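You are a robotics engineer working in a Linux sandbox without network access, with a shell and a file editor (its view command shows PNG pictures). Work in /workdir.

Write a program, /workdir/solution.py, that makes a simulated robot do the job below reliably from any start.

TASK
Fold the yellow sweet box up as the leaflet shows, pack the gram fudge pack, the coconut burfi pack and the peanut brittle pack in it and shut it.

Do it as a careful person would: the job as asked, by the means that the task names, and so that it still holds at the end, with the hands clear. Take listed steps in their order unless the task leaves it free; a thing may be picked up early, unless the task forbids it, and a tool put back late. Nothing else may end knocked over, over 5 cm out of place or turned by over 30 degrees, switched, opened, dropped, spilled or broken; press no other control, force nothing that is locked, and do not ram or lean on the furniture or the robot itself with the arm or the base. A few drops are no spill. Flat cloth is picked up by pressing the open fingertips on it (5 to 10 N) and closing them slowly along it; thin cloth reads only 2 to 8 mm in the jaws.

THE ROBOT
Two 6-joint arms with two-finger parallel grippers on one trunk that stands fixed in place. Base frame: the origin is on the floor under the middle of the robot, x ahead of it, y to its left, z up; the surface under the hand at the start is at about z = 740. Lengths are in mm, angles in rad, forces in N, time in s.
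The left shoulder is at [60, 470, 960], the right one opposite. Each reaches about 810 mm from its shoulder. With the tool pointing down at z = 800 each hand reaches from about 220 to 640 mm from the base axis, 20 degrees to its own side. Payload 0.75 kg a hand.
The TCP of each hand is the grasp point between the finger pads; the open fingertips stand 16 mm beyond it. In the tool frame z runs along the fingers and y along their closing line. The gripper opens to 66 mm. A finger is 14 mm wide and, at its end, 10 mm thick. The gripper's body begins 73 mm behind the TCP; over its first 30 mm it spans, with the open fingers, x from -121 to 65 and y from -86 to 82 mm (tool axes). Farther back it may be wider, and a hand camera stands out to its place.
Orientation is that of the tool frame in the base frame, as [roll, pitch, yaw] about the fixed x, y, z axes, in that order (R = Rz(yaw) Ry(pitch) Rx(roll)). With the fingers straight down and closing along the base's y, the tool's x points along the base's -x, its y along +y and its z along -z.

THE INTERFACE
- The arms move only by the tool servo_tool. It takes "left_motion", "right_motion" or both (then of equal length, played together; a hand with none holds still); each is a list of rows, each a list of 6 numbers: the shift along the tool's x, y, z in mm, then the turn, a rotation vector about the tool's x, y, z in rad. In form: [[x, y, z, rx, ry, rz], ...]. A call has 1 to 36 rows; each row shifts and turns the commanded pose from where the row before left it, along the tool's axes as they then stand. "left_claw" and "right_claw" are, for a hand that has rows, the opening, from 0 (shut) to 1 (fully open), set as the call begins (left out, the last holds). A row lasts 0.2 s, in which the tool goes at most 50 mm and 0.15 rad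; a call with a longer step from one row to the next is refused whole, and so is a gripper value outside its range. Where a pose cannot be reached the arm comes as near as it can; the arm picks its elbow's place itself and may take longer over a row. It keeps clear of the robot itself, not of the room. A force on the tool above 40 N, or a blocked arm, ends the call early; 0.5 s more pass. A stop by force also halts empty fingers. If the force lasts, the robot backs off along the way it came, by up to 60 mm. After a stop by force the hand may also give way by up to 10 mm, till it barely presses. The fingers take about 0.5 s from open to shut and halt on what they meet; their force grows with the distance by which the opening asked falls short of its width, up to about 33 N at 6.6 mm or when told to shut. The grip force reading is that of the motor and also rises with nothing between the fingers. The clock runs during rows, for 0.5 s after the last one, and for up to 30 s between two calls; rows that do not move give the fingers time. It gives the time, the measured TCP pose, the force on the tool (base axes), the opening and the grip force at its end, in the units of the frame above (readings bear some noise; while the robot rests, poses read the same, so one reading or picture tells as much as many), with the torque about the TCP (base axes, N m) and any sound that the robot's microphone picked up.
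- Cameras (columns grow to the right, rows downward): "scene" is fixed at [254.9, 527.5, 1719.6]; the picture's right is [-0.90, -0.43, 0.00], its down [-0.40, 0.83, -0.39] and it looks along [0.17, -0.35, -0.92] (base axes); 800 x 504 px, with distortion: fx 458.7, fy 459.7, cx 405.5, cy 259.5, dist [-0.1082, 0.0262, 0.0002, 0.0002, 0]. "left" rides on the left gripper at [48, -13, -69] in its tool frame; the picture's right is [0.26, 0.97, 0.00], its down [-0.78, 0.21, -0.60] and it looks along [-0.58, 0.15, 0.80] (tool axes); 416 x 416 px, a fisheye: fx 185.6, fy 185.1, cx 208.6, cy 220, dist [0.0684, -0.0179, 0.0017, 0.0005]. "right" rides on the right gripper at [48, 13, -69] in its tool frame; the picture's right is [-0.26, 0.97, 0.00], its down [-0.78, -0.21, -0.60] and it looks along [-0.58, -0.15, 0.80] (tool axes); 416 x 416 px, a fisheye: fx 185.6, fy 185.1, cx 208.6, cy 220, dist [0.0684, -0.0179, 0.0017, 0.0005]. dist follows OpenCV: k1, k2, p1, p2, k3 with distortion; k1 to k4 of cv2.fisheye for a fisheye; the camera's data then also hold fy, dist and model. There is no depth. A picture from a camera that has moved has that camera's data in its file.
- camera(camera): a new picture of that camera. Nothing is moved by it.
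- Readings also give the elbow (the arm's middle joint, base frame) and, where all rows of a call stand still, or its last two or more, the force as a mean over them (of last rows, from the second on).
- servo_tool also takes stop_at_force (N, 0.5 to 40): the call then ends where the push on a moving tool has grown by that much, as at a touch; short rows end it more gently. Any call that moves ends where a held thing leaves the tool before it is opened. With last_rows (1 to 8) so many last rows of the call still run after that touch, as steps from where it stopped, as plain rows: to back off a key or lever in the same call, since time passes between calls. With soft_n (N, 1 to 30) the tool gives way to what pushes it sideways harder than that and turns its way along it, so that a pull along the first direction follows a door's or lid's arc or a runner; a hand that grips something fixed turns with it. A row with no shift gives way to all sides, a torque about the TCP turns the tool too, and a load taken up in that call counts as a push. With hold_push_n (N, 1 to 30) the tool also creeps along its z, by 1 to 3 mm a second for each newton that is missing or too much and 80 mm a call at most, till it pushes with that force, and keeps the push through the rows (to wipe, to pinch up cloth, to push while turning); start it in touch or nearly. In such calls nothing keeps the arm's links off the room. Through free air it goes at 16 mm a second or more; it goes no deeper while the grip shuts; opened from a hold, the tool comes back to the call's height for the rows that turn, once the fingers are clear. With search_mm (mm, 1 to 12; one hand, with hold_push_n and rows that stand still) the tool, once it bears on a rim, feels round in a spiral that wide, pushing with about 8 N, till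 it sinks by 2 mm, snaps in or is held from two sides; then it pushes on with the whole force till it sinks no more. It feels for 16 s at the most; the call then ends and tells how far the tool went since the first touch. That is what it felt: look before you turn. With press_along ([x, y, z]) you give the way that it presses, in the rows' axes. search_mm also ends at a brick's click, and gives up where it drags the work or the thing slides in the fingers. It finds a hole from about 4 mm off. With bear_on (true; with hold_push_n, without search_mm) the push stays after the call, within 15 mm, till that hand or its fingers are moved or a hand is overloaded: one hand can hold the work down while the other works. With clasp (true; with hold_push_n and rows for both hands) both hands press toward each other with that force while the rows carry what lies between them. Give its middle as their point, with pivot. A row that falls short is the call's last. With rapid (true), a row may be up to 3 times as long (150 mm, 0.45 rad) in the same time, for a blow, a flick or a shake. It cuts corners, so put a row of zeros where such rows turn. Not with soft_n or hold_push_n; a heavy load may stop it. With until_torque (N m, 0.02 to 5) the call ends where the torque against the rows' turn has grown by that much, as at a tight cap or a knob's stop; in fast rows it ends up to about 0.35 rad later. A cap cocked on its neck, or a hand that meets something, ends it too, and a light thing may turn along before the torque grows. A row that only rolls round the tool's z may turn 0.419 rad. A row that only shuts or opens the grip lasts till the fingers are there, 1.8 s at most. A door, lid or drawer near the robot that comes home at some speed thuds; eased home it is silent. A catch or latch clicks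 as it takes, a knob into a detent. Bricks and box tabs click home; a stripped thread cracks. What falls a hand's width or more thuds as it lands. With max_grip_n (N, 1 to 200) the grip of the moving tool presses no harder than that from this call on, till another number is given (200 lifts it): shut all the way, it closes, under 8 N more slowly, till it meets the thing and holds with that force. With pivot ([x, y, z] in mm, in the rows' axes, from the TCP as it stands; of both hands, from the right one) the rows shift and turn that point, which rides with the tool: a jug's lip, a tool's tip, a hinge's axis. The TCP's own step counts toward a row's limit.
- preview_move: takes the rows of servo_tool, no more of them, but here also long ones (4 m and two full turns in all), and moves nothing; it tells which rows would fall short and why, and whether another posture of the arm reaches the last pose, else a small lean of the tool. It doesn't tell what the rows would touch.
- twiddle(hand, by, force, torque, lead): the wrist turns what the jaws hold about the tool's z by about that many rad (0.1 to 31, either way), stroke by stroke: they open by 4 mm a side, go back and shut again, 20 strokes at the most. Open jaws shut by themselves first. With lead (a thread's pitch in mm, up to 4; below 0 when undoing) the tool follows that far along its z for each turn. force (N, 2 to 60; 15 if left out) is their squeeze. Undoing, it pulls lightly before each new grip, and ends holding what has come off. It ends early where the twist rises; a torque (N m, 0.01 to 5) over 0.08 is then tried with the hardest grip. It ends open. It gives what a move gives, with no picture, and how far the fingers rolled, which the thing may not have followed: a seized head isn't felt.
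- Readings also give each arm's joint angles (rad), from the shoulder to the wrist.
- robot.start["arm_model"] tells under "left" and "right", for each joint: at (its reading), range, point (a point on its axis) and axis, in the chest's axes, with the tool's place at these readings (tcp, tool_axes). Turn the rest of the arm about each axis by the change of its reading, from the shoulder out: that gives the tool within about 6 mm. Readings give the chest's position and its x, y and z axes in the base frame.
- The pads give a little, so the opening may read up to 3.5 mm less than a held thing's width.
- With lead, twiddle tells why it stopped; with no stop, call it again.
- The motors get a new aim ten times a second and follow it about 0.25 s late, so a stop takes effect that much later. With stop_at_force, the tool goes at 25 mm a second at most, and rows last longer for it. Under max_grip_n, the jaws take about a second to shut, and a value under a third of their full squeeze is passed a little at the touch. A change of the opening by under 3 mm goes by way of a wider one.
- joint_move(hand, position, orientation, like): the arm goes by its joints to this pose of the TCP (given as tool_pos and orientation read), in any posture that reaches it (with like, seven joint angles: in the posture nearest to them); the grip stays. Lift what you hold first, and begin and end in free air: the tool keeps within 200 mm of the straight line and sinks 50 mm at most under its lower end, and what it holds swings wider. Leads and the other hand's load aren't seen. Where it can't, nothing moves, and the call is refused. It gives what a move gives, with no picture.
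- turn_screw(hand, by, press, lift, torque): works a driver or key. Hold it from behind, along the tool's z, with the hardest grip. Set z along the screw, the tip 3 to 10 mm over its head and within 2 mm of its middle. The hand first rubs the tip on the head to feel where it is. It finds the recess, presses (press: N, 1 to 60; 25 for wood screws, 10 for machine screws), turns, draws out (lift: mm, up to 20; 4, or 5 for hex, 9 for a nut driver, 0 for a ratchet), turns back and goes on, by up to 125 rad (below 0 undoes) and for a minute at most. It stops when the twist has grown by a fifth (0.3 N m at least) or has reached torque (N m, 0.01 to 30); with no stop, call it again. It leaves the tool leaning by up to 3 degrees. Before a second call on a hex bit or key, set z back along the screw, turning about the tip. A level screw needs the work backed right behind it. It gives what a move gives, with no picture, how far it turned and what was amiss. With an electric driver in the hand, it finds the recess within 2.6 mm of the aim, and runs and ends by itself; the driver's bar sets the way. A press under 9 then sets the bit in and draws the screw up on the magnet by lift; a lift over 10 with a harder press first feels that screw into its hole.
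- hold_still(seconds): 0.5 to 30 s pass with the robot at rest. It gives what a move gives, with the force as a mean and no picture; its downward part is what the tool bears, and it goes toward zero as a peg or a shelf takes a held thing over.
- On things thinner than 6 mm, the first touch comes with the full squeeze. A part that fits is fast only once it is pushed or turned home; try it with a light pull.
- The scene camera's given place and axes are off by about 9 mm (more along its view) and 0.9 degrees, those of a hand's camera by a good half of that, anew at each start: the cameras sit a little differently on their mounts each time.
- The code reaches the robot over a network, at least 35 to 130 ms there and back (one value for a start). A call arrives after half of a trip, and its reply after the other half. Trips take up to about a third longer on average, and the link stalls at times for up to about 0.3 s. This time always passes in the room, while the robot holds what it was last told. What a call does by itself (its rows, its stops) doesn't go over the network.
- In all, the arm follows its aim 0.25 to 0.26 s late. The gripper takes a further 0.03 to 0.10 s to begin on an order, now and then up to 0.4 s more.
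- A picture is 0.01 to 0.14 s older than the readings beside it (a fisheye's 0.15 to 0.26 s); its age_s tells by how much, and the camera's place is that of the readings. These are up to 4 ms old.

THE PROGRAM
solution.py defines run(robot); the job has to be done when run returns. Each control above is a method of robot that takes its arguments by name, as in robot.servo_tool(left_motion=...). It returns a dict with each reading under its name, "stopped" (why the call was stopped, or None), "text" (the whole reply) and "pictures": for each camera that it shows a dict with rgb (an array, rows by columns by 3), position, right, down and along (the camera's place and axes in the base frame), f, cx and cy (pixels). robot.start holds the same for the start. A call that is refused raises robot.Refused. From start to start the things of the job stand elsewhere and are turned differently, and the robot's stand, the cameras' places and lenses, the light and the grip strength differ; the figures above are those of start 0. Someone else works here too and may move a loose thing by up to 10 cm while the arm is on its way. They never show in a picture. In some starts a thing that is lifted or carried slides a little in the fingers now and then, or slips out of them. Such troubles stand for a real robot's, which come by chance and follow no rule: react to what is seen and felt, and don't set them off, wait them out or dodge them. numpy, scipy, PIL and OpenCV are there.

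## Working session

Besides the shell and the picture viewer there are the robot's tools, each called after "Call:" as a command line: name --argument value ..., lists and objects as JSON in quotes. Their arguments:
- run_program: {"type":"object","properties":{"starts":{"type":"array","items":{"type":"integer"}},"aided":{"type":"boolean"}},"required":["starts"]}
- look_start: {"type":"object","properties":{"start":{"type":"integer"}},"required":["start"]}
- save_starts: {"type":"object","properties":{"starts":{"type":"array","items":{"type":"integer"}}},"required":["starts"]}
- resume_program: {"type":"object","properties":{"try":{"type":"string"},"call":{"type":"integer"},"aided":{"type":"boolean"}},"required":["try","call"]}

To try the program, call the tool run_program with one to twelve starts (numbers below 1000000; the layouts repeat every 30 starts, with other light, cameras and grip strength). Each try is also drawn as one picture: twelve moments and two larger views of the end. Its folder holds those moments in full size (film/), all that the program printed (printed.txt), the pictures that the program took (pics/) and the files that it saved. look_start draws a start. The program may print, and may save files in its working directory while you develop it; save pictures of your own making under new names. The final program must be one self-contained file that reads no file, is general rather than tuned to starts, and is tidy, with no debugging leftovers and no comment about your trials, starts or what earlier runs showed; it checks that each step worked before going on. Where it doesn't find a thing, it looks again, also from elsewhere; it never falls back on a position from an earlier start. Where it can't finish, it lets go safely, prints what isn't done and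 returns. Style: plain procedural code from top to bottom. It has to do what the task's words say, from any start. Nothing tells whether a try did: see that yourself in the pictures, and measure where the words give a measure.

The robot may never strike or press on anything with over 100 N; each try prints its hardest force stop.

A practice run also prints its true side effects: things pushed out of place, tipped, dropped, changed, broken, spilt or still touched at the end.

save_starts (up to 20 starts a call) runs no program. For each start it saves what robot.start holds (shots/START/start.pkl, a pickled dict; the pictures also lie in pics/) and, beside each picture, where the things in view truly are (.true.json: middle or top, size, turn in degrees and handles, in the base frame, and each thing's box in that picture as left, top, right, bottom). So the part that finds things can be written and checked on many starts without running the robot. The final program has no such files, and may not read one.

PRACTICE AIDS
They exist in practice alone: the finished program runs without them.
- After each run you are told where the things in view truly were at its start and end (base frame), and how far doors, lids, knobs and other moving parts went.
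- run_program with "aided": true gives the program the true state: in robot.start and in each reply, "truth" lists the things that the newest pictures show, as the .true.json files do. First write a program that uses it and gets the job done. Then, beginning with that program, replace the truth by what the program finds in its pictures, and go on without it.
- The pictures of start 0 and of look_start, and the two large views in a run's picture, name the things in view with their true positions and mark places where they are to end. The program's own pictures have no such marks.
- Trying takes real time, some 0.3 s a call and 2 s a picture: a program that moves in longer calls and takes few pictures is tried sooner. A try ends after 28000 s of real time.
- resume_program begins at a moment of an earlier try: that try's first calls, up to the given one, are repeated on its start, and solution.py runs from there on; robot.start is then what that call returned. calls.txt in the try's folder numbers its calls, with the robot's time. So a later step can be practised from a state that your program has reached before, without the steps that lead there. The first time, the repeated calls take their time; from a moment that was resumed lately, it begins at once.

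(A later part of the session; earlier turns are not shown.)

Call:
run_program --starts '[2,7,11,5,9,12,15,20,22,23,24,27]' --aided true

```text
start 2: the program ran to its end; ended at 1164 s after 675 calls; force stops 3, the hardest at 40 N; side effects: none; picture: runs/069_start2/film.png
truly, at the start (base frame, mm): yellow sweet box middle [386.0, 340.0, 741.0], turned -61.0 degrees; gram fudge pack middle [434.0, -62.0, 753.0], turned 165.0 degrees; yellow sweet box inside top [389.0, 342.0, 742.0], turned -61.0 degrees; coconut burfi pack middle [412.0, -134.0, 753.0], turned 160.0 degrees; peanut brittle pack middle [389.0, -206.0, 753.0], turned 164.0 degrees; yellow sweet box back wall middle [471.0, 388.0, 741.0], turned to -0.0 degrees (shut 90.0, open 0.0); yellow sweet box right back ear middle [529.0, 281.0, 741.0], turned to 0.0 degrees (shut 90.0, open 0.0); yellow sweet box lid middle [554.0, 435.0, 741.0], turned to -0.0 degrees (shut 90.0, open 0.0); yellow sweet box right outer wall middle [451.0, 224.0, 741.0], turned to 0.0 degrees (shut 90.0, open 0.0); yellow sweet box left back ear middle [409.0, 493.0, 741.0], turned to 0.0 degrees (shut 90.0, open 0.0); yellow sweet box right lid wing middle [611.0, 335.0, 741.0], turned to 0.0 degrees (shut 90.0, open 0.0); yellow sweet box left lid wing middle [498.0, 535.0, 741.0], turned to 0.0 degrees (shut 90.0, open 0.0); yellow sweet box left outer wall middle [320.0, 456.0, 741.0], turned to -0.0 degrees (shut 90.0, open 0.0); yellow sweet box right wall top middle [470.0, 190.0, 741.0], turned to 0.0 degrees (shut 90.0, open 0.0); yellow sweet box front wall middle [301.0, 292.0, 741.0], turned to 0.0 degrees (shut 90.0, open 0.0); small steel tray middle [412.0, -134.0, 744.0],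 turned 163.0 degrees
truly, at the end (base frame, mm): yellow sweet box middle [461.0, 296.0, 741.0], turned -92.0 degrees; gram fudge pack middle [434.0, -62.0, 753.0], turned 165.0 degrees; yellow sweet box inside top [465.0, 296.0, 742.0], turned -92.0 degrees; coconut burfi pack middle [412.0, -134.0, 753.0], turned 160.0 degrees; peanut brittle pack middle [389.0, -206.0, 753.0], turned 164.0 degrees; orange t-shirt middle [339.0, 763.0, 778.0]; small steel tray middle [412.0, -134.0, 744.0], turned 163.0 degrees; blue plastic basin middle [445.0, 757.0, 765.0], turned -90.0 degrees; yellow sweet box left wall top middle [466.0, 439.0, 801.0], turned to 31.3 degrees (shut 90.0, open 0.0); yellow sweet box left inner wall middle [465.0, 405.0, 813.0], turned to 81.4 degrees (shut 90.0, open 0.0); yellow sweet box left front ear middle [428.0, 392.0, 778.0], turned to 87.9 degrees (shut 90.0, open 0.0); yellow sweet box left outer wall middle [465.0, 416.0, 770.0], turned to 51.3 degrees (shut 90.0, open 0.0); yellow sweet box left lid wing middle [538.0, 408.0, 874.0], turned to -1.7 degrees (shut 90.0, open 0.0); checked towel middle [544.0, 765.0, 769.0]; yellow sweet box right inner wall middle [455.0, 85.0, 741.0], turned to 0.1 degrees (shut 90.0, open 0.0); yellow sweet box left back ear middle [500.0, 389.0, 778.0], turned to 88.9 degrees (shut 90.0, open 0.0)
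truly, parts that move: yellow sweet box back wall turns from 90 (shut) to 0 (open) degrees: -0 at the start, -0.1 to 87.7 on the way, 86.5 at the end; yellow sweet box right back ear turns from 90 (shut) to 0 (open) degrees: 0 at the start, -53 to 0.3 on the way, -39.8 at the end; yellow sweet box lid turns from 90 (shut) to 0 (open) degrees: -0 at the start, -38.5 to 9.6 on the way, -3 at the end; yellow sweet box right outer wall turns from 90 (shut) to 0 (open) degrees: 0 at the start, -3.4 to 3.3 on the way, 0 at the end; yellow sweet box left back ear turns from 90 (shut) to 0 (open) degrees: 0 at the start, -73 to 151.3 on the way, 88.9 at the end; yellow sweet box right lid wing turns from 90 (shut) to 0 (open) degrees: 0 at the start, 0 to 0.3 on the way, 0.1 at the end; yellow sweet box left lid wing turns from 90 (shut) to 0 (open) degrees: 0 at the start, -41.7 to 74.9 on the way, -1.7 at the end; yellow sweet box left outer wall turns from 90 (shut) to 0 (open) degrees: -0 at the start, -0.3 to 91.1 on the way, 51.3 at the end
Not done: folding the box, packing it, shutting it, because a side wall does not stay folded.

start 7: the program ran to its end; ended at 1124 s after 638 calls; force stops 3, the hardest at 40 N; side effects: none; picture: runs/069_start7/film.png
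truly, at the start (base frame, mm): yellow sweet box middle [414.0, 261.0, 741.0], turned -80.0 degrees; gram fudge pack middle [511.0, -73.0, 753.0], turned 157.0 degrees; yellow sweet box inside top [418.0, 262.0, 742.0], turned -80.0 degrees; coconut burfi pack middle [479.0, -141.0, 753.0], turned 152.0 degrees; peanut brittle pack middle [447.0, -208.0, 753.0], turned 156.0 degrees; small steel tray middle [479.0, -141.0, 744.0], turned 155.0 degrees; yellow sweet box front wall middle [318.0, 244.0, 741.0], turned to 0.0 degrees (shut 90.0, open 0.0); yellow sweet box right inner wall middle [451.0, 53.0, 741.0], turned to 0.0 degrees (shut 90.0, open 0.0); yellow sweet box right front ear middle [341.0, 124.0, 741.0], turned to -0.0 degrees (shut 90.0, open 0.0); yellow sweet box right outer wall middle [438.0, 130.0, 741.0], turned to 0.0 degrees (shut 90.0, open 0.0); yellow sweet box right wall top middle [444.0, 91.0, 741.0], turned to 0.0 degrees (shut 90.0, open 0.0); yellow sweet box left front ear middle [298.0, 364.0, 741.0], turned to -0.0 degrees (shut 90.0, open 0.0); yellow sweet box back wall middle [510.0, 278.0, 741.0], turned to -0.0 degrees (shut 90.0, open 0.0); yellow sweet box left outer wall middle [391.0, 393.0, 741.0], turned to 0.0 degrees (shut 90.0, open 0.0); yellow sweet box right back ear middle [530.0, 158.0, 741.0], turned to 0.0 degrees (shut 90.0, open 0.0); yellow sweet box left wall top middle [384.0, 431.0, 741.0], turned to 0.0 degrees (shut 90.0, open 0.0)
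truly, at the end (base frame, mm): yellow sweet box middle [417.0, 328.0, 743.0], turned -85.0 degrees; gram fudge pack middle [511.0, -73.0, 753.0], turned 157.0 degrees; yellow sweet box inside top [421.0, 329.0, 744.0], turned -85.0 degrees; coconut burfi pack middle [479.0, -141.0, 753.0], turned 152.0 degrees; peanut brittle pack middle [447.0, -208.0, 753.0], turned 156.0 degrees; yellow sweet box left wall top middle [404.0, 472.0, 800.0], turned to 31.5 degrees (shut 90.0, open 0.0); small steel tray middle [479.0, -141.0, 744.0], turned 155.0 degrees; orange t-shirt middle [439.0, 762.0, 778.0]; yellow sweet box left inner wall middle [407.0, 439.0, 815.0], turned to 78.2 degrees (shut 90.0, open 0.0); yellow sweet box left lid wing middle [479.0, 452.0, 873.0], turned to -2.9 degrees (shut 90.0, open 0.0); yellow sweet box left front ear middle [373.0, 420.0, 778.0], turned to 88.7 degrees (shut 90.0, open 0.0); yellow sweet box left outer wall middle [406.0, 448.0, 769.0], turned to 51.2 degrees (shut 90.0, open 0.0); yellow sweet box left back ear middle [444.0, 427.0, 778.0], turned to 89.0 degrees (shut 90.0, open 0.0); yellow sweet box front wall middle [354.0, 323.0, 779.0], turned to 86.6 degrees (shut 90.0, open 0.0); yellow sweet box tuck flap middle [499.0, 340.0, 967.0], turned to 0.1 degrees (shut 90.0, open 0.0); blue plastic basin middle [545.0, 757.0, 765.0], turned -90.0 degrees
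truly, parts that move: yellow sweet box front wall turns from 90 (shut) to 0 (open) degrees: 0 at the start, -0.1 to 149 on the way, 86.6 at the end; yellow sweet box right inner wall turns from 90 (shut) to 0 (open) degrees: 0 at the start, 0 to 14.7 on the way, 2.1 at the end; yellow sweet box right front ear turns from 90 (shut) to 0 (open) degrees: -0 at the start, -25.7 to 0.6 on the way, -10.7 at the end; yellow sweet box right outer wall turns from 90 (shut) to 0 (open) degrees: 0 at the start, -23.2 to 3.2 on the way, -3.6 at the end; yellow sweet box right wall top turns from 90 (shut) to 0 (open) degrees: 0 at the start, -1 to 8.9 on the way, 0.4 at the end; yellow sweet box left front ear turns from 90 (shut) to 0 (open) degrees: -0 at the start, -25.7 to 155.6 on the way, 88.7 at the end; yellow sweet box back wall turns from 90 (shut) to 0 (open) degrees: -0 at the start, -0 to 89.2 on the way, 86.7 at the end; yellow sweet box left outer wall turns from 90 (shut) to 0 (open) degrees: 0 at the start, 0 to 90.6 on the way, 51.2 at the end
Not done: folding the box, packing it, shutting it, because a side wall does not stay folded.

start 11: the program ran to its end; ended at 805 s after 465 calls; force stops 1, the hardest at 40 N; side effects: none; picture: runs/069_start11/film.png
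truly, at the start (base frame, mm): yellow sweet box middle [307.0, 236.0, 741.0], turned -101.0 degrees; gram fudge pack middle [560.0, -67.0, 753.0], turned 75.0 degrees; yellow sweet box inside top [311.0, 235.0, 742.0], turned -101.0 degrees; coconut burfi pack middle [489.0, -45.0, 753.0], turned 70.0 degrees; peanut brittle pack middle [417.0, -23.0, 753.0], turned 74.0 degrees; yellow sweet box right inner wall middle [265.0, 29.0, 741.0], turned to 0.0 degrees (shut 90.0, open 0.0); small steel tray middle [489.0, -45.0, 744.0], turned 73.0 degrees; yellow sweet box right wall top middle [273.0, 67.0, 741.0], turned to 0.0 degrees (shut 90.0, open 0.0); yellow sweet box right back ear middle [377.0, 98.0, 741.0], turned to 0.0 degrees (shut 90.0, open 0.0); yellow sweet box right outer wall middle [281.0, 105.0, 741.0], turned to 0.0 degrees (shut 90.0, open 0.0); yellow sweet box right lid wing middle [475.0, 85.0, 741.0], turned to 0.0 degrees (shut 90.0, open 0.0); yellow sweet box back wall middle [403.0, 217.0, 741.0], turned to -0.0 degrees (shut 90.0, open 0.0); yellow sweet box left outer wall middle [333.0, 367.0, 741.0], turned to -0.0 degrees (shut 90.0, open 0.0); yellow sweet box right front ear middle [189.0, 136.0, 741.0], turned to -0.0 degrees (shut 90.0, open 0.0); yellow sweet box left back ear middle [425.0, 337.0, 741.0], turned to 0.0 degrees (shut 90.0, open 0.0); yellow sweet box front wall middle [212.0, 255.0, 741.0], turned to 0.0 degrees (shut 90.0, open 0.0)
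truly, at the end (base frame, mm): yellow sweet box middle [496.0, 304.0, 741.0], turned -96.0 degrees; gram fudge pack middle [567.0, -75.0, 753.0], turned 73.0 degrees; yellow sweet box inside top [500.0, 304.0, 742.0], turned -96.0 degrees; coconut burfi pack middle [496.0, -51.0, 753.0], turned 68.0 degrees; peanut brittle pack middle [425.0, -26.0, 753.0], turned 72.0 degrees; orange t-shirt middle [339.0, 812.0, 778.0]; small steel tray middle [497.0, -51.0, 744.0], turned 71.0 degrees; yellow sweet box left front ear middle [425.0, 434.0, 768.0], turned to 0.3 degrees (shut 90.0, open 0.0); blue plastic basin middle [445.0, 807.0, 765.0], turned -90.0 degrees; yellow sweet box left inner wall middle [516.0, 514.0, 742.0], turned to 0.2 degrees (shut 90.0, open 0.0); yellow sweet box left wall top middle [513.0, 476.0, 742.0], turned to 0.0 degrees (shut 90.0, open 0.0); yellow sweet box right inner wall middle [475.0, 94.0, 741.0], turned to -0.0 degrees (shut 90.0, open 0.0); checked towel middle [543.0, 815.0, 769.0]; yellow sweet box left outer wall middle [509.0, 437.0, 741.0], turned to 0.2 degrees (shut 90.0, open 0.0); yellow sweet box left lid wing middle [576.0, 412.0, 874.0], turned to -3.0 degrees (shut 90.0, open 0.0); yellow sweet box front wall middle [412.0, 313.0, 769.0], turned to 51.0 degrees (shut 90.0, open 0.0)
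truly, parts that move: yellow sweet box right inner wall turns from 90 (shut) to 0 (open) degrees: 0 at the start, 0 to 3.8 on the way, -0 at the end; yellow sweet box right wall top turns from 90 (shut) to 0 (open) degrees: 0 at the start, -0.7 to 3.3 on the way, 0 at the end; yellow sweet box right back ear turns from 90 (shut) to 0 (open) degrees: 0 at the start, -72.5 to 0.2 on the way, -39.9 at the end; yellow sweet box right outer wall turns from 90 (shut) to 0 (open) degrees: 0 at the start, -4 to 0 on the way, 0 at the end; yellow sweet box right lid wing turns from 90 (shut) to 0 (open) degrees: 0 at the start, 0 to 0.2 on the way, 0.1 at the end; yellow sweet box back wall turns from 90 (shut) to 0 (open) degrees: -0 at the start, -0 to 88.8 on the way, 87.5 at the end; yellow sweet box left outer wall turns from 90 (shut) to 0 (open) degrees: -0 at the start, -0 to 0.9 on the way, 0.2 at the end; yellow sweet box right front ear turns from 90 (shut) to 0 (open) degrees: -0 at the start, -0 to 1.1 on the way, -0 at the end
Not done: folding the box, packing it, shutting it, because the front wall does not stay up.

start 5: the program ran to its end; ended at 1734 s after 933 calls; force stops 3, the hardest at 40 N; side effects: none; picture: runs/069_start5/film.png
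truly, at the start (base frame, mm): yellow sweet box middle [298.0, 354.0, 741.0], turned -86.0 degrees; gram fudge pack middle [520.0, -9.0, 753.0], turned 126.0 degrees; yellow sweet box inside top [302.0, 354.0, 742.0], turned -86.0 degrees; coconut burfi pack middle [458.0, -51.0, 753.0], turned 121.0 degrees; peanut brittle pack middle [395.0, -92.0, 753.0], turned 125.0 degrees; small steel tray middle [458.0, -51.0, 744.0], turned 124.0 degrees; yellow sweet box right inner wall middle [312.0, 143.0, 741.0], turned to 0.0 degrees (shut 90.0, open 0.0); yellow sweet box left back ear middle [385.0, 482.0, 741.0], turned to 0.0 degrees (shut 90.0, open 0.0); yellow sweet box right wall top middle [309.0, 182.0, 741.0], turned to 0.0 degrees (shut 90.0, open 0.0); yellow sweet box back wall middle [395.0, 360.0, 741.0], turned to -0.0 degrees (shut 90.0, open 0.0); yellow sweet box left outer wall middle [289.0, 487.0, 741.0], turned to -0.0 degrees (shut 90.0, open 0.0); yellow sweet box left lid wing middle [484.0, 481.0, 741.0], turned to 0.0 degrees (shut 90.0, open 0.0); yellow sweet box left wall top middle [286.0, 526.0, 741.0], turned to 0.0 degrees (shut 90.0, open 0.0); yellow sweet box lid middle [491.0, 367.0, 741.0], turned to -0.0 degrees (shut 90.0, open 0.0); yellow sweet box right outer wall middle [307.0, 221.0, 741.0], turned to 0.0 degrees (shut 90.0, open 0.0); yellow sweet box left inner wall middle [284.0, 564.0, 741.0], turned to 0.0 degrees (shut 90.0, open 0.0)
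truly, at the end (base frame, mm): yellow sweet box middle [363.0, 188.0, 741.0], turned 62.0 degrees; gram fudge pack middle [520.0, -9.0, 753.0], turned 126.0 degrees; yellow sweet box inside top [359.0, 190.0, 742.0], turned 62.0 degrees; coconut burfi pack middle [458.0, -51.0, 753.0], turned 121.0 degrees; peanut brittle pack middle [395.0, -92.0, 753.0], turned 125.0 degrees; orange t-shirt middle [289.0, 812.0, 778.0]; small steel tray middle [458.0, -51.0, 744.0], turned 124.0 degrees; blue plastic basin middle [395.0, 807.0, 765.0], turned -90.0 degrees; yellow sweet box left wall top middle [319.0, 105.0, 813.0], turned to 95.3 degrees (shut 90.0, open 0.0); yellow sweet box left lid wing middle [284.0, 129.0, 876.0], turned to 87.1 degrees (shut 90.0, open 0.0); yellow sweet box right lid wing middle [355.0, 322.0, 874.0], turned to 0.1 degrees (shut 90.0, open 0.0); yellow sweet box left front ear middle [351.0, 88.0, 778.0], turned to 89.5 degrees (shut 90.0, open 0.0); yellow sweet box left outer wall middle [317.0, 102.0, 778.0], turned to 89.6 degrees (shut 90.0, open 0.0); checked towel middle [493.0, 815.0, 769.0]; yellow sweet box left inner wall middle [320.0, 108.0, 778.0], turned to 84.1 degrees (shut 90.0, open 0.0); yellow sweet box left back ear middle [288.0, 121.0, 777.0], turned to 89.5 degrees (shut 90.0, open 0.0)
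truly, parts that move: yellow sweet box right inner wall turns from 90 (shut) to 0 (open) degrees: 0 at the start, 0 to 138.4 on the way, 78.8 at the end; yellow sweet box left back ear turns from 90 (shut) to 0 (open) degrees: 0 at the start, -73.3 to 150.1 on the way, 89.5 at the end; yellow sweet box right wall top turns from 90 (shut) to 0 (open) degrees: 0 at the start, -0.7 to 59.3 on the way, 31.9 at the end; yellow sweet box back wall turns from 90 (shut) to 0 (open) degrees: -0 at the start, -0 to 89.1 on the way, 88.1 at the end; yellow sweet box left outer wall turns from 90 (shut) to 0 (open) degrees: -0 at the start, -1 to 90.6 on the way, 89.6 at the end; yellow sweet box left lid wing turns from 90 (shut) to 0 (open) degrees: 0 at the start, -42.8 to 152.1 on the way, 87.1 at the end; yellow sweet box left wall top turns from 90 (shut) to 0 (open) degrees: 0 at the start, -0.3 to 100.6 on the way, 95.3 at the end; yellow sweet box lid turns from 90 (shut) to 0 (open) degrees: -0 at the start, -38.5 to 9.9 on the way, -3.5 at the end
Not done: folding the box, packing it, shutting it, because a side wall does not stay folded.

start 9: the program ran to its end; ended at 1303 s after 638 calls; force stops 4, the hardest at 48 N; side effects: none; picture: runs/069_start9/film.png
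truly, at the start (base frame, mm): yellow sweet box middle [351.0, 272.0, 741.0], turned -110.0 degrees; gram fudge pack middle [468.0, -126.0, 753.0], turned 95.0 degrees; yellow sweet box inside top [355.0, 270.0, 742.0], turned -110.0 degrees; coconut burfi pack middle [393.0, -130.0, 753.0], turned 90.0 degrees; peanut brittle pack middle [318.0, -134.0, 753.0], turned 94.0 degrees; yellow sweet box back wall middle [443.0, 238.0, 741.0], turned to -0.0 degrees (shut 90.0, open 0.0); yellow sweet box right outer wall middle [305.0, 146.0, 741.0], turned to 0.0 degrees (shut 90.0, open 0.0); yellow sweet box right back ear middle [399.0, 124.0, 741.0], turned to 0.0 degrees (shut 90.0, open 0.0); yellow sweet box right wall top middle [291.0, 110.0, 741.0], turned to 0.0 degrees (shut 90.0, open 0.0); yellow sweet box front wall middle [260.0, 306.0, 741.0], turned to 0.0 degrees (shut 90.0, open 0.0); yellow sweet box right front ear middle [219.0, 191.0, 741.0], turned to -0.0 degrees (shut 90.0, open 0.0); yellow sweet box right inner wall middle [278.0, 74.0, 741.0], turned to 0.0 degrees (shut 90.0, open 0.0); yellow sweet box lid middle [533.0, 204.0, 741.0], turned to -0.0 degrees (shut 90.0, open 0.0); yellow sweet box right lid wing middle [493.0, 96.0, 741.0], turned to 0.0 degrees (shut 90.0, open 0.0); small steel tray middle [393.0, -130.0, 744.0], turned 93.0 degrees; yellow sweet box left back ear middle [484.0, 352.0, 741.0], turned to 0.0 degrees (shut 90.0, open 0.0)
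truly, at the end (base frame, mm): yellow sweet box middle [367.0, 194.0, 741.0], turned 63.0 degrees; gram fudge pack middle [468.0, -126.0, 753.0], turned 95.0 degrees; yellow sweet box inside top [364.0, 196.0, 743.0], turned 63.0 degrees; coconut burfi pack middle [393.0, -130.0, 753.0], turned 90.0 degrees; peanut brittle pack middle [318.0, -134.0, 753.0], turned 94.0 degrees; orange t-shirt middle [339.0, 762.0, 778.0]; small steel tray middle [393.0, -130.0, 744.0], turned 93.0 degrees; blue plastic basin middle [445.0, 757.0, 765.0], turned -90.0 degrees; yellow sweet box right lid wing middle [355.0, 328.0, 874.0], turned to 0.1 degrees (shut 90.0, open 0.0); yellow sweet box left wall top middle [325.0, 110.0, 813.0], turned to 95.6 degrees (shut 90.0, open 0.0); yellow sweet box left lid wing middle [288.0, 135.0, 877.0], turned to 87.6 degrees (shut 90.0, open 0.0); yellow sweet box left front ear middle [358.0, 93.0, 778.0], turned to 89.5 degrees (shut 90.0, open 0.0); yellow sweet box left outer wall middle [324.0, 107.0, 778.0], turned to 89.6 degrees (shut 90.0, open 0.0); yellow sweet box left inner wall middle [327.0, 113.0, 777.0], turned to 83.8 degrees (shut 90.0, open 0.0); checked towel middle [543.0, 765.0, 769.0]; yellow sweet box right inner wall middle [444.0, 345.0, 829.0], turned to 3.6 degrees (shut 90.0, open 0.0)
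truly, parts that move: yellow sweet box back wall turns from 90 (shut) to 0 (open) degrees: -0 at the start, -0 to 89.8 on the way, 87.5 at the end; yellow sweet box right outer wall turns from 90 (shut) to 0 (open) degrees: 0 at the start, -2.2 to 90.5 on the way, 90.3 at the end; yellow sweet box right back ear turns from 90 (shut) to 0 (open) degrees: 0 at the start, -66.3 to 149.9 on the way, 89.3 at the end; yellow sweet box right wall top turns from 90 (shut) to 0 (open) degrees: 0 at the start, -6.5 to 12.6 on the way, 1.3 at the end; yellow sweet box front wall turns from 90 (shut) to 0 (open) degrees: 0 at the start, 0 to 145.9 on the way, 85.3 at the end; yellow sweet box right front ear turns from 90 (shut) to 0 (open) degrees: -0 at the start, -17.2 to 164.6 on the way, 90 at the end; yellow sweet box right inner wall turns from 90 (shut) to 0 (open) degrees: 0 at the start, -15.6 to 60.9 on the way, 3.6 at the end; yellow sweet box lid turns from 90 (shut) to 0 (open) degrees: -0 at the start, -36.3 to 9.3 on the way, -3.9 at the end
Not done: folding the box, packing it, shutting it, because a side could not be raised.

start 12: the program ran to its end; ended at 1928 s after 1042 calls; force stops 3, the hardest at 45 N; side effects: none; picture: runs/069_start12/film.png
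truly, at the start (base frame, mm): yellow sweet box middle [332.0, 341.0, 741.0], turned -93.0 degrees; gram fudge pack middle [470.0, -55.0, 753.0], turned 95.0 degrees; yellow sweet box inside top [336.0, 341.0, 742.0], turned -93.0 degrees; coconut burfi pack middle [396.0, -59.0, 753.0], turned 90.0 degrees; peanut brittle pack middle [321.0, -63.0, 753.0], turned 94.0 degrees; small steel tray middle [396.0, -59.0, 744.0], turned 93.0 degrees; yellow sweet box right inner wall middle [322.0, 130.0, 741.0], turned to 0.0 degrees (shut 90.0, open 0.0); yellow sweet box back wall middle [429.0, 337.0, 741.0], turned to -0.0 degrees (shut 90.0, open 0.0); yellow sweet box left back ear middle [433.0, 458.0, 741.0], turned to 0.0 degrees (shut 90.0, open 0.0); yellow sweet box left outer wall middle [338.0, 475.0, 741.0], turned to -0.0 degrees (shut 90.0, open 0.0); yellow sweet box right wall top middle [324.0, 169.0, 741.0], turned to 0.0 degrees (shut 90.0, open 0.0); yellow sweet box left wall top middle [340.0, 514.0, 741.0], turned to 0.0 degrees (shut 90.0, open 0.0); yellow sweet box lid middle [525.0, 332.0, 741.0], turned to -0.0 degrees (shut 90.0, open 0.0); yellow sweet box front wall middle [235.0, 346.0, 741.0], turned to 0.0 degrees (shut 90.0, open 0.0); yellow sweet box left lid wing middle [531.0, 447.0, 741.0], turned to 0.0 degrees (shut 90.0, open 0.0); yellow sweet box left front ear middle [241.0, 467.0, 741.0], turned to -0.0 degrees (shut 90.0, open 0.0)
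truly, at the end (base frame, mm): orange t-shirt middle [339.0, 812.0, 778.0]; small steel tray middle [395.0, -59.0, 744.0], turned 93.0 degrees; yellow sweet box left wall top middle [385.0, 440.0, 813.0], turned to 95.2 degrees (shut 90.0, open 0.0); yellow sweet box left outer wall middle [384.0, 442.0, 778.0], turned to 89.6 degrees (shut 90.0, open 0.0); yellow sweet box left inner wall middle [386.0, 437.0, 778.0], turned to 84.2 degrees (shut 90.0, open 0.0); yellow sweet box left lid wing middle [392.0, 434.0, 784.0], turned to 92.6 degrees (shut 90.0, open 0.0); blue plastic basin middle [445.0, 807.0, 765.0], turned -90.0 degrees; yellow sweet box lid middle [424.0, 354.0, 812.0], turned to 94.5 degrees (shut 90.0, open 0.0); yellow sweet box front wall middle [360.0, 328.0, 777.0], turned to 85.2 degrees (shut 90.0, open 0.0); yellow sweet box tuck flap middle [367.0, 331.0, 776.0], turned to 84.8 degrees (shut 90.0, open 0.0); yellow sweet box back wall middle [478.0, 375.0, 778.0], turned to 87.6 degrees (shut 90.0, open 0.0); checked towel middle [543.0, 815.0, 769.0]
truly, parts that move: yellow sweet box right inner wall turns from 90 (shut) to 0 (open) degrees: 0 at the start, 0 to 108.8 on the way, 86.6 at the end; yellow sweet box back wall turns from 90 (shut) to 0 (open) degrees: -0 at the start, -0 to 91.1 on the way, 87.6 at the end; yellow sweet box left back ear turns from 90 (shut) to 0 (open) degrees: 0 at the start, -65.6 to 148.2 on the way, 89.6 at the end; yellow sweet box left outer wall turns from 90 (shut) to 0 (open) degrees: -0 at the start, -0.3 to 90.7 on the way, 89.6 at the end; yellow sweet box right wall top turns from 90 (shut) to 0 (open) degrees: 0 at the start, -0.5 to 96.5 on the way, 92.8 at the end; yellow sweet box left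 wall top turns from 90 (shut) to 0 (open) degrees: 0 at the start, -0.2 to 98.2 on the way, 95.2 at the end; yellow sweet box lid turns from 90 (shut) to 0 (open) degrees: -0 at the start, -36.1 to 94.5 on the way, 94.5 at the end; yellow sweet box front wall turns from 90 (shut) to 0 (open) degrees: 0 at the start, 0 to 147.5 on the way, 85.2 at the end

start 15: the program ran to its end; ended at 1323 s after 724 calls; force stops 3, the hardest at 40 N; side effects: none; picture: runs/069_start15/film.png
truly, at the start (base frame, mm): yellow sweet box middle [308.0, 333.0, 741.0], turned -87.0 degrees; gram fudge pack middle [476.0, -79.0, 753.0], turned 107.0 degrees; yellow sweet box inside top [312.0, 334.0, 742.0], turned -87.0 degrees; coconut burfi pack middle [404.0, -99.0, 753.0], turned 102.0 degrees; peanut brittle pack middle [331.0, -119.0, 753.0], turned 106.0 degrees; yellow sweet box back wall middle [406.0, 339.0, 741.0], turned to -0.0 degrees (shut 90.0, open 0.0); yellow sweet box right back ear middle [410.0, 217.0, 741.0], turned to 0.0 degrees (shut 90.0, open 0.0); yellow sweet box lid middle [501.0, 344.0, 741.0], turned to -0.0 degrees (shut 90.0, open 0.0); yellow sweet box right outer wall middle [315.0, 200.0, 741.0], turned to 0.0 degrees (shut 90.0, open 0.0); yellow sweet box right lid wing middle [508.0, 229.0, 741.0], turned to 0.0 degrees (shut 90.0, open 0.0); yellow sweet box left back ear middle [397.0, 460.0, 741.0], turned to 0.0 degrees (shut 90.0, open 0.0); yellow sweet box right wall top middle [317.0, 161.0, 741.0], turned to 0.0 degrees (shut 90.0, open 0.0); yellow sweet box front wall middle [211.0, 328.0, 741.0], turned to 0.0 degrees (shut 90.0, open 0.0); yellow sweet box left outer wall middle [301.0, 467.0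, 741.0], turned to 0.0 degrees (shut 90.0, open 0.0); yellow sweet box left lid wing middle [496.0, 458.0, 741.0], turned to 0.0 degrees (shut 90.0, open 0.0); yellow sweet box right inner wall middle [319.0, 123.0, 741.0], turned to 0.0 degrees (shut 90.0, open 0.0)
truly, at the end (base frame, mm): yellow sweet box middle [441.0, 311.0, 743.0], turned -88.0 degrees; gram fudge pack middle [476.0, -79.0, 753.0], turned 107.0 degrees; yellow sweet box inside top [445.0, 311.0, 745.0], turned -88.0 degrees; coconut burfi pack middle [404.0, -99.0, 753.0], turned 102.0 degrees; peanut brittle pack middle [331.0, -119.0, 753.0], turned 106.0 degrees; orange t-shirt middle [339.0, 762.0, 778.0]; small steel tray middle [404.0, -99.0, 744.0], turned 105.0 degrees; yellow sweet box left wall top middle [436.0, 452.0, 802.0], turned to 38.9 degrees (shut 90.0, open 0.0); blue plastic basin middle [445.0, 757.0, 765.0], turned -90.0 degrees; yellow sweet box left inner wall middle [437.0, 418.0, 815.0], turned to 72.4 degrees (shut 90.0, open 0.0); yellow sweet box left front ear middle [400.0, 405.0, 779.0], turned to 89.3 degrees (shut 90.0, open 0.0); yellow sweet box left outer wall middle [437.0, 430.0, 770.0], turned to 53.7 degrees (shut 90.0, open 0.0); yellow sweet box left lid wing middle [518.0, 431.0, 872.0], turned to -3.1 degrees (shut 90.0, open 0.0); yellow sweet box left back ear middle [475.0, 410.0, 779.0], turned to 84.5 degrees (shut 90.0, open 0.0); checked towel middle [543.0, 765.0, 769.0]; yellow sweet box front wall middle [376.0, 310.0, 779.0], turned to 83.9 degrees (shut 90.0, open 0.0)
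truly, parts that move: yellow sweet box back wall turns from 90 (shut) to 0 (open) degrees: -0 at the start, -0 to 89.6 on the way, 83.3 at the end; yellow sweet box right back ear turns from 90 (shut) to 0 (open) degrees: 0 at the start, -64.1 to 0.1 on the way, -32.3 at the end; yellow sweet box lid turns from 90 (shut) to 0 (open) degrees: -0 at the start, -35.4 to 8.8 on the way, -3.1 at the end; yellow sweet box right outer wall turns from 90 (shut) to 0 (open) degrees: 0 at the start, -19.2 to 3.5 on the way, -4.2 at the end; yellow sweet box right lid wing turns from 90 (shut) to 0 (open) degrees: 0 at the start, 0 to 0.2 on the way, 0 at the end; yellow sweet box left back ear turns from 90 (shut) to 0 (open) degrees: 0 at the start, -64.1 to 142.5 on the way, 84.5 at the end; yellow sweet box right wall top turns from 90 (shut) to 0 (open) degrees: 0 at the start, -1.9 to 8.6 on the way, -0.5 at the end; yellow sweet box front wall turns from 90 (shut) to 0 (open) degrees: 0 at the start, 0 to 144.2 on the way, 83.9 at the end
Not done: folding the box, packing it, shutting it, because a side wall does not stay folded.

start 20: the program ran to its end; ended at 2018 s after 1087 calls; force stops 0; side effects: none; picture: runs/069_start20/film.png
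truly, at the start (base frame, mm): yellow sweet box middle [363.0, 257.0, 741.0], turned -59.0 degrees; gram fudge pack middle [353.0, -69.0, 753.0], turned 178.0 degrees; yellow sweet box inside top [366.0, 259.0, 742.0], turned -59.0 degrees; coconut burfi pack middle [348.0, -144.0, 753.0], turned 173.0 degrees; peanut brittle pack middle [343.0, -219.0, 753.0], turned 177.0 degrees; small steel tray middle [348.0, -144.0, 744.0], turned 176.0 degrees; yellow sweet box right front ear middle [344.0, 103.0, 741.0], turned to -0.0 degrees (shut 90.0, open 0.0); yellow sweet box back wall middle [446.0, 307.0, 741.0], turned to -0.0 degrees (shut 90.0, open 0.0); yellow sweet box right inner wall middle [472.0, 76.0, 741.0], turned to 0.0 degrees (shut 90.0, open 0.0); yellow sweet box right wall top middle [452.0, 109.0, 741.0], turned to 0.0 degrees (shut 90.0, open 0.0); yellow sweet box right back ear middle [508.0, 202.0, 741.0], turned to 0.0 degrees (shut 90.0, open 0.0); yellow sweet box left back ear middle [382.0, 410.0, 741.0], turned to 0.0 degrees (shut 90.0, open 0.0); yellow sweet box right outer wall middle [432.0, 142.0, 741.0], turned to 0.0 degrees (shut 90.0, open 0.0); yellow sweet box lid middle [529.0, 357.0, 741.0], turned to -0.0 degrees (shut 90.0, open 0.0); yellow sweet box left outer wall middle [294.0, 371.0, 741.0], turned to -0.0 degrees (shut 90.0, open 0.0); yellow sweet box front wall middle [280.0, 206.0, 741.0], turned to 0.0 degrees (shut 90.0, open 0.0)
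truly, at the end (base frame, mm): orange t-shirt middle [339.0, 762.0, 778.0]; small steel tray middle [348.0, -144.0, 744.0], turned 176.0 degrees; yellow sweet box left wall top middle [395.0, 443.0, 813.0], turned to 95.3 degrees (shut 90.0, open 0.0); yellow sweet box left outer wall middle [394.0, 446.0, 778.0], turned to 89.7 degrees (shut 90.0, open 0.0); yellow sweet box left lid wing middle [399.0, 436.0, 784.0], turned to 91.7 degrees (shut 90.0, open 0.0); yellow sweet box left inner wall middle [396.0, 440.0, 777.0], turned to 84.1 degrees (shut 90.0, open 0.0); blue plastic basin middle [445.0, 757.0, 765.0], turned -90.0 degrees; yellow sweet box lid middle [431.0, 356.0, 812.0], turned to 91.0 degrees (shut 90.0, open 0.0); checked towel middle [543.0, 765.0, 769.0]; yellow sweet box front wall middle [372.0, 331.0, 777.0], turned to 85.1 degrees (shut 90.0, open 0.0); yellow sweet box tuck flap middle [376.0, 333.0, 776.0], turned to 88.5 degrees (shut 90.0, open 0.0); yellow sweet box back wall middle [487.0, 379.0, 778.0], turned to 91.0 degrees (shut 90.0, open 0.0)
truly, parts that move: yellow sweet box right front ear turns from 90 (shut) to 0 (open) degrees: -0 at the start, -21.5 to 164.7 on the way, 89.5 at the end; yellow sweet box back wall turns from 90 (shut) to 0 (open) degrees: -0 at the start, -0 to 91.1 on the way, 91 at the end; yellow sweet box right inner wall turns from 90 (shut) to 0 (open) degrees: 0 at the start, 0 to 109.7 on the way, 85.7 at the end; yellow sweet box right wall top turns from 90 (shut) to 0 (open) degrees: 0 at the start, -0.6 to 97.2 on the way, 93.7 at the end; yellow sweet box right back ear turns from 90 (shut) to 0 (open) degrees: 0 at the start, -70.6 to 153.9 on the way, 89.6 at the end; yellow sweet box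 left back ear turns from 90 (shut) to 0 (open) degrees: 0 at the start, -70.6 to 153.4 on the way, 89.6 at the end; yellow sweet box right outer wall turns from 90 (shut) to 0 (open) degrees: 0 at the start, -2.2 to 90.7 on the way, 89.7 at the end; yellow sweet box lid turns from 90 (shut) to 0 (open) degrees: -0 at the start, -37.3 to 91.1 on the way, 91 at the end

start 22: the program ran to its end; ended at 1756 s after 921 calls; force stops 0; side effects: none; picture: runs/069_start22/film.png
truly, at the start (base frame, mm): yellow sweet box middle [371.0, 321.0, 741.0], turned -97.0 degrees; gram fudge pack middle [410.0, -129.0, 753.0], turned -52.0 degrees; yellow sweet box inside top [375.0, 321.0, 742.0], turned -97.0 degrees; coconut burfi pack middle [470.0, -85.0, 753.0], turned -57.0 degrees; peanut brittle pack middle [530.0, -40.0, 753.0], turned -53.0 degrees; yellow sweet box back wall middle [468.0, 310.0, 741.0], turned to -0.0 degrees (shut 90.0, open 0.0); yellow sweet box left back ear middle [481.0, 431.0, 741.0], turned to 0.0 degrees (shut 90.0, open 0.0); yellow sweet box left outer wall middle [387.0, 454.0, 741.0], turned to -0.0 degrees (shut 90.0, open 0.0); yellow sweet box left wall top middle [391.0, 493.0, 741.0], turned to 0.0 degrees (shut 90.0, open 0.0); yellow sweet box lid middle [563.0, 298.0, 741.0], turned to -0.0 degrees (shut 90.0, open 0.0); yellow sweet box front wall middle [274.0, 333.0, 741.0], turned to 0.0 degrees (shut 90.0, open 0.0); yellow sweet box right inner wall middle [346.0, 112.0, 741.0], turned to 0.0 degrees (shut 90.0, open 0.0); yellow sweet box right back ear middle [452.0, 189.0, 741.0], turned to 0.0 degrees (shut 90.0, open 0.0); yellow sweet box left lid wing middle [577.0, 412.0, 741.0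], turned to 0.0 degrees (shut 90.0, open 0.0); yellow sweet box left front ear middle [290.0, 454.0, 741.0], turned to -0.0 degrees (shut 90.0, open 0.0); yellow sweet box right outer wall middle [355.0, 189.0, 741.0], turned to 0.0 degrees (shut 90.0, open 0.0)
truly, at the end (base frame, mm): orange t-shirt middle [388.0, 762.0, 778.0]; yellow sweet box left wall top middle [366.0, 427.0, 813.0], turned to 95.1 degrees (shut 90.0, open 0.0); small steel tray middle [470.0, -85.0, 744.0], turned -54.0 degrees; yellow sweet box left outer wall middle [365.0, 429.0, 778.0], turned to 89.7 degrees (shut 90.0, open 0.0); yellow sweet box left lid wing middle [370.0, 419.0, 784.0], turned to 92.1 degrees (shut 90.0, open 0.0); yellow sweet box left inner wall middle [367.0, 424.0, 778.0], turned to 84.3 degrees (shut 90.0, open 0.0); blue plastic basin middle [495.0, 757.0, 765.0], turned -90.0 degrees; yellow sweet box lid middle [406.0, 341.0, 812.0], turned to 91.0 degrees (shut 90.0, open 0.0); yellow sweet box tuck flap middle [352.0, 316.0, 776.0], turned to 88.5 degrees (shut 90.0, open 0.0); yellow sweet box front wall middle [347.0, 314.0, 777.0], turned to 85.2 degrees (shut 90.0, open 0.0); yellow sweet box back wall middle [461.0, 366.0, 778.0], turned to 91.1 degrees (shut 90.0, open 0.0); checked towel middle [593.0, 765.0, 769.0]
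truly, parts that move: yellow sweet box back wall turns from 90 (shut) to 0 (open) degrees: -0 at the start, -0 to 91.1 on the way, 91.1 at the end; yellow sweet box left back ear turns from 90 (shut) to 0 (open) degrees: 0 at the start, -65.6 to 157.1 on the way, 89.6 at the end; yellow sweet box left outer wall turns from 90 (shut) to 0 (open) degrees: -0 at the start, -0.2 to 90.9 on the way, 89.7 at the end; yellow sweet box left wall top turns from 90 (shut) to 0 (open) degrees: 0 at the start, -0.3 to 97.6 on the way, 95.1 at the end; yellow sweet box lid turns from 90 (shut) to 0 (open) degrees: -0 at the start, -35.7 to 91 on the way, 91 at the end; yellow sweet box front wall turns from 90 (shut) to 0 (open) degrees: 0 at the start, 0 to 147.3 on the way, 85.2 at the end; yellow sweet box right inner wall turns from 90 (shut) to 0 (open) degrees: 0 at the start, 0 to 109.5 on the way, 86.4 at the end; yellow sweet box right back ear turns from 90 (shut) to 0 (open) degrees: 0 at the start, -65.6 to 150.7 on the way, 89.6 at the end

start 23: the program ran to its end; ended at 1214 s after 685 calls; force stops 1, the hardest at 40 N; side effects: none; picture: runs/069_start23/film.png
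truly, at the start (base frame, mm): yellow sweet box middle [380.0, 285.0, 741.0], turned -69.0 degrees; gram fudge pack middle [552.0, -61.0, 753.0], turned -152.0 degrees; yellow sweet box inside top [384.0, 286.0, 742.0], turned -69.0 degrees; coconut burfi pack middle [586.0, -128.0, 753.0], turned -157.0 degrees; peanut brittle pack middle [619.0, -195.0, 753.0], turned -153.0 degrees; yellow sweet box right front ear middle [334.0, 137.0, 741.0], turned to -0.0 degrees (shut 90.0, open 0.0); yellow sweet box front wall middle [290.0, 250.0, 741.0], turned to 0.0 degrees (shut 90.0, open 0.0); yellow sweet box right outer wall middle [428.0, 160.0, 741.0], turned to 0.0 degrees (shut 90.0, open 0.0); yellow sweet box right wall top middle [442.0, 124.0, 741.0], turned to 0.0 degrees (shut 90.0, open 0.0); yellow sweet box right inner wall middle [456.0, 88.0, 741.0], turned to 0.0 degrees (shut 90.0, open 0.0); yellow sweet box left front ear middle [247.0, 364.0, 741.0], turned to -0.0 degrees (shut 90.0, open 0.0); yellow sweet box right back ear middle [514.0, 206.0, 741.0], turned to 0.0 degrees (shut 90.0, open 0.0); yellow sweet box back wall middle [471.0, 320.0, 741.0], turned to -0.0 degrees (shut 90.0, open 0.0); yellow sweet box left outer wall middle [332.0, 410.0, 741.0], turned to 0.0 degrees (shut 90.0, open 0.0); yellow sweet box left wall top middle [319.0, 446.0, 741.0], turned to 0.0 degrees (shut 90.0, open 0.0); yellow sweet box left back ear middle [426.0, 433.0, 741.0], turned to 0.0 degrees (shut 90.0, open 0.0)
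truly, at the end (base frame, mm): yellow sweet box middle [459.0, 253.0, 741.0], turned -91.0 degrees; gram fudge pack middle [552.0, -61.0, 753.0], turned -152.0 degrees; yellow sweet box inside top [463.0, 253.0, 742.0], turned -91.0 degrees; coconut burfi pack middle [586.0, -128.0, 753.0], turned -157.0 degrees; peanut brittle pack middle [619.0, -195.0, 753.0], turned -153.0 degrees; orange t-shirt middle [389.0, 712.0, 778.0]; blue plastic basin middle [495.0, 707.0, 765.0], turned -90.0 degrees; small steel tray middle [586.0, -128.0, 744.0], turned -154.0 degrees; yellow sweet box right inner wall middle [456.0, 42.0, 741.0], turned to -0.0 degrees (shut 90.0, open 0.0); yellow sweet box left wall top middle [460.0, 394.0, 802.0], turned to 40.0 degrees (shut 90.0, open 0.0); yellow sweet box left inner wall middle [460.0, 359.0, 814.0], turned to 72.5 degrees (shut 90.0, open 0.0); yellow sweet box right wall top middle [457.0, 81.0, 741.0], turned to 0.0 degrees (shut 90.0, open 0.0); yellow sweet box right front ear middle [391.0, 132.0, 776.0], turned to -5.3 degrees (shut 90.0, open 0.0); yellow sweet box left outer wall middle [460.0, 372.0, 770.0], turned to 52.9 degrees (shut 90.0, open 0.0); yellow sweet box right lid wing middle [535.0, 138.0, 873.0], turned to 0.0 degrees (shut 90.0, open 0.0); checked towel middle [593.0, 715.0, 769.0]
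truly, parts that move: yellow sweet box right front ear turns from 90 (shut) to 0 (open) degrees: -0 at the start, -17.3 to 1 on the way, -5.3 at the end; yellow sweet box front wall turns from 90 (shut) to 0 (open) degrees: 0 at the start, 0 to 145.9 on the way, 86.2 at the end; yellow sweet box right outer wall turns from 90 (shut) to 0 (open) degrees: 0 at the start, -4.9 to 2.8 on the way, 0 at the end; yellow sweet box right wall top turns from 90 (shut) to 0 (open) degrees: 0 at the start, -0.8 to 1.5 on the way, 0 at the end; yellow sweet box right inner wall turns from 90 (shut) to 0 (open) degrees: 0 at the start, 0 to 2.2 on the way, -0 at the end; yellow sweet box left front ear turns from 90 (shut) to 0 (open) degrees: -0 at the start, -17.3 to 152.5 on the way, 89.2 at the end; yellow sweet box right back ear turns from 90 (shut) to 0 (open) degrees: 0 at the start, -54.6 to 0.2 on the way, -26.6 at the end; yellow sweet box back wall turns from 90 (shut) to 0 (open) degrees: -0 at the start, -0 to 134.8 on the way, 84.7 at the end
Not done: folding the box, packing it, shutting it, because a side wall does not stay folded.

start 24: the program ran to its end; ended at 1941 s after 994 calls; force stops 1, the hardest at 40 N; side effects: none; picture: runs/069_start24/film.png
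truly, at the start (base frame, mm): yellow sweet box middle [341.0, 386.0, 741.0], turned -81.0 degrees; gram fudge pack middle [450.0, 11.0, 753.0], turned 173.0 degrees; yellow sweet box inside top [345.0, 387.0, 742.0], turned -81.0 degrees; coconut burfi pack middle [437.0, -63.0, 753.0], turned 168.0 degrees; peanut brittle pack middle [425.0, -137.0, 753.0], turned 172.0 degrees; small steel tray middle [437.0, -63.0, 744.0], turned 171.0 degrees; yellow sweet box back wall middle [438.0, 401.0, 741.0], turned to -0.0 degrees (shut 90.0, open 0.0); yellow sweet box left outer wall middle [321.0, 518.0, 741.0], turned to -0.0 degrees (shut 90.0, open 0.0); yellow sweet box front wall middle [245.0, 371.0, 741.0], turned to 0.0 degrees (shut 90.0, open 0.0); yellow sweet box left back ear middle [418.0, 521.0, 741.0], turned to 0.0 degrees (shut 90.0, open 0.0); yellow sweet box left front ear middle [228.0, 492.0, 741.0], turned to -0.0 degrees (shut 90.0, open 0.0); yellow sweet box left wall top middle [315.0, 556.0, 741.0], turned to 0.0 degrees (shut 90.0, open 0.0); yellow sweet box right inner wall middle [374.0, 177.0, 741.0], turned to 0.0 degrees (shut 90.0, open 0.0); yellow sweet box right outer wall middle [362.0, 254.0, 741.0], turned to 0.0 degrees (shut 90.0, open 0.0); yellow sweet box left inner wall middle [309.0, 595.0, 741.0], turned to 0.0 degrees (shut 90.0, open 0.0); yellow sweet box right back ear middle [455.0, 280.0, 741.0], turned to 0.0 degrees (shut 90.0, open 0.0)
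truly, at the end (base frame, mm): yellow sweet box middle [401.0, 337.0, 741.0], turned -65.0 degrees; gram fudge pack middle [450.0, 11.0, 753.0], turned 173.0 degrees; yellow sweet box inside top [404.0, 339.0, 742.0], turned -65.0 degrees; coconut burfi pack middle [437.0, -63.0, 753.0], turned 168.0 degrees; peanut brittle pack middle [425.0, -137.0, 753.0], turned 172.0 degrees; orange t-shirt middle [288.0, 812.0, 778.0]; yellow sweet box left lid wing middle [395.0, 430.0, 875.0], turned to 91.6 degrees (shut 90.0, open 0.0); yellow sweet box left wall top middle [361.0, 423.0, 813.0], turned to 95.5 degrees (shut 90.0, open 0.0); small steel tray middle [437.0, -63.0, 744.0], turned 171.0 degrees; yellow sweet box left outer wall middle [359.0, 425.0, 778.0], turned to 89.7 degrees (shut 90.0, open 0.0); yellow sweet box left front ear middle [328.0, 407.0, 778.0], turned to 89.5 degrees (shut 90.0, open 0.0); blue plastic basin middle [395.0, 807.0, 765.0], turned -90.0 degrees; yellow sweet box left inner wall middle [362.0, 419.0, 777.0], turned to 83.9 degrees (shut 90.0, open 0.0); yellow sweet box tuck flap middle [460.0, 365.0, 966.0], turned to -0.2 degrees (shut 90.0, open 0.0); yellow sweet box lid middle [457.0, 363.0, 874.0], turned to -3.0 degrees (shut 90.0, open 0.0); checked towel middle [493.0, 815.0, 769.0]
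truly, parts that move: yellow sweet box back wall turns from 90 (shut) to 0 (open) degrees: -0 at the start, -0.1 to 135 on the way, 91 at the end; yellow sweet box left outer wall turns from 90 (shut) to 0 (open) degrees: -0 at the start, -0.4 to 93.7 on the way, 89.7 at the end; yellow sweet box front wall turns from 90 (shut) to 0 (open) degrees: 0 at the start, 0 to 144.3 on the way, 86.7 at the end; yellow sweet box left back ear turns from 90 (shut) to 0 (open) degrees: 0 at the start, -68.6 to 154.5 on the way, 89.6 at the end; yellow sweet box left front ear turns from 90 (shut) to 0 (open) degrees: -0 at the start, -12.7 to 148 on the way, 89.5 at the end; yellow sweet box left wall top turns from 90 (shut) to 0 (open) degrees: 0 at the start, -0.3 to 95.7 on the way, 95.5 at the end; yellow sweet box right inner wall turns from 90 (shut) to 0 (open) degrees: 0 at the start, 0 to 109.5 on the way, 85.8 at the end; yellow sweet box right outer wall turns from 90 (shut) to 0 (open) degrees: 0 at the start, -3 to 90.6 on the way, 89.6 at the end
Not done: packing it, shutting it, because the gram fudge pack could not be put in the box.

start 27: the program ran to its end; ended at 1792 s after 912 calls; force stops 1, the hardest at 40 N; side effects: none; picture: runs/069_start27/film.png
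truly, at the start (base frame, mm): yellow sweet box middle [432.0, 380.0, 741.0], turned -68.0 degrees; gram fudge pack middle [571.0, -96.0, 753.0], turned 74.0 degrees; yellow sweet box inside top [436.0, 382.0, 742.0], turned -68.0 degrees; coconut burfi pack middle [499.0, -72.0, 753.0], turned 69.0 degrees; peanut brittle pack middle [428.0, -49.0, 753.0], turned 73.0 degrees; yellow sweet box front wall middle [343.0, 343.0, 741.0], turned to 0.0 degrees (shut 90.0, open 0.0); yellow sweet box back wall middle [523.0, 417.0, 741.0], turned to -0.0 degrees (shut 90.0, open 0.0); yellow sweet box left outer wall middle [381.0, 503.0, 741.0], turned to -0.0 degrees (shut 90.0, open 0.0); yellow sweet box left front ear middle [297.0, 456.0, 741.0], turned to -0.0 degrees (shut 90.0, open 0.0); yellow sweet box left back ear middle [475.0, 529.0, 741.0], turned to 0.0 degrees (shut 90.0, open 0.0); yellow sweet box right outer wall middle [483.0, 257.0, 741.0], turned to 0.0 degrees (shut 90.0, open 0.0); yellow sweet box left wall top middle [367.0, 540.0, 741.0], turned to 0.0 degrees (shut 90.0, open 0.0); yellow sweet box right front ear middle [390.0, 231.0, 741.0], turned to -0.0 degrees (shut 90.0, open 0.0); yellow sweet box right back ear middle [568.0, 304.0, 741.0], turned to 0.0 degrees (shut 90.0, open 0.0); yellow sweet box right wall top middle [498.0, 221.0, 741.0], turned to 0.0 degrees (shut 90.0, open 0.0); yellow sweet box left inner wall middle [352.0, 575.0, 741.0], turned to 0.0 degrees (shut 90.0, open 0.0)
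truly, at the end (base frame, mm): yellow sweet box middle [415.0, 352.0, 741.0], turned -65.0 degrees; gram fudge pack middle [399.0, 401.0, 751.0], turned 23.0 degrees; yellow sweet box inside top [418.0, 353.0, 742.0], turned -65.0 degrees; coconut burfi pack middle [435.0, 312.0, 751.0], turned -148.0 degrees; peanut brittle pack middle [415.0, 357.0, 751.0], turned 29.0 degrees; yellow sweet box left lid wing middle [411.0, 447.0, 875.0], turned to 87.7 degrees (shut 90.0, open 0.0); yellow sweet box left wall top middle [375.0, 437.0, 813.0], turned to 95.5 degrees (shut 90.0, open 0.0); orange t-shirt middle [388.0, 812.0, 778.0]; yellow sweet box left outer wall middle [374.0, 440.0, 778.0], turned to 89.6 degrees (shut 90.0, open 0.0); yellow sweet box left inner wall middle [377.0, 434.0, 777.0], turned to 83.9 degrees (shut 90.0, open 0.0); small steel tray middle [499.0, -72.0, 744.0], turned 72.0 degrees; yellow sweet box tuck flap middle [452.0, 369.0, 956.0], turned to 48.5 degrees (shut 90.0, open 0.0); yellow sweet box lid middle [473.0, 378.0, 874.0], turned to 0.3 degrees (shut 90.0, open 0.0); blue plastic basin middle [495.0, 807.0, 765.0], turned -90.0 degrees; yellow sweet box front wall middle [357.0, 325.0, 777.0], turned to 85.8 degrees (shut 90.0, open 0.0); yellow sweet box back wall middle [471.0, 378.0, 778.0], turned to 88.5 degrees (shut 90.0, open 0.0)
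truly, parts that move: yellow sweet box front wall turns from 90 (shut) to 0 (open) degrees: 0 at the start, 0 to 149.6 on the way, 85.8 at the end; yellow sweet box back wall turns from 90 (shut) to 0 (open) degrees: -0 at the start, -0.2 to 89.8 on the way, 88.5 at the end; yellow sweet box left outer wall turns from 90 (shut) to 0 (open) degrees: -0 at the start, -0.5 to 90.5 on the way, 89.6 at the end; yellow sweet box left front ear turns from 90 (shut) to 0 (open) degrees: -0 at the start, -27.6 to 149.5 on the way, 89.5 at the end; yellow sweet box left back ear turns from 90 (shut) to 0 (open) degrees: 0 at the start, -68 to 148.9 on the way, 89.5 at the end; yellow sweet box right outer wall turns from 90 (shut) to 0 (open) degrees: 0 at the start, -1.8 to 90.4 on the way, 89.6 at the end; yellow sweet box left wall top turns from 90 (shut) to 0 (open) degrees: 0 at the start, -0.3 to 101 on the way, 95.5 at the end; yellow sweet box right front ear turns from 90 (shut) to 0 (open) degrees: -0 at the start, -27.6 to 165.5 on the way, 89.6 at the end
Not done: shutting it, because the left arm cannot reach where it is needed.
```

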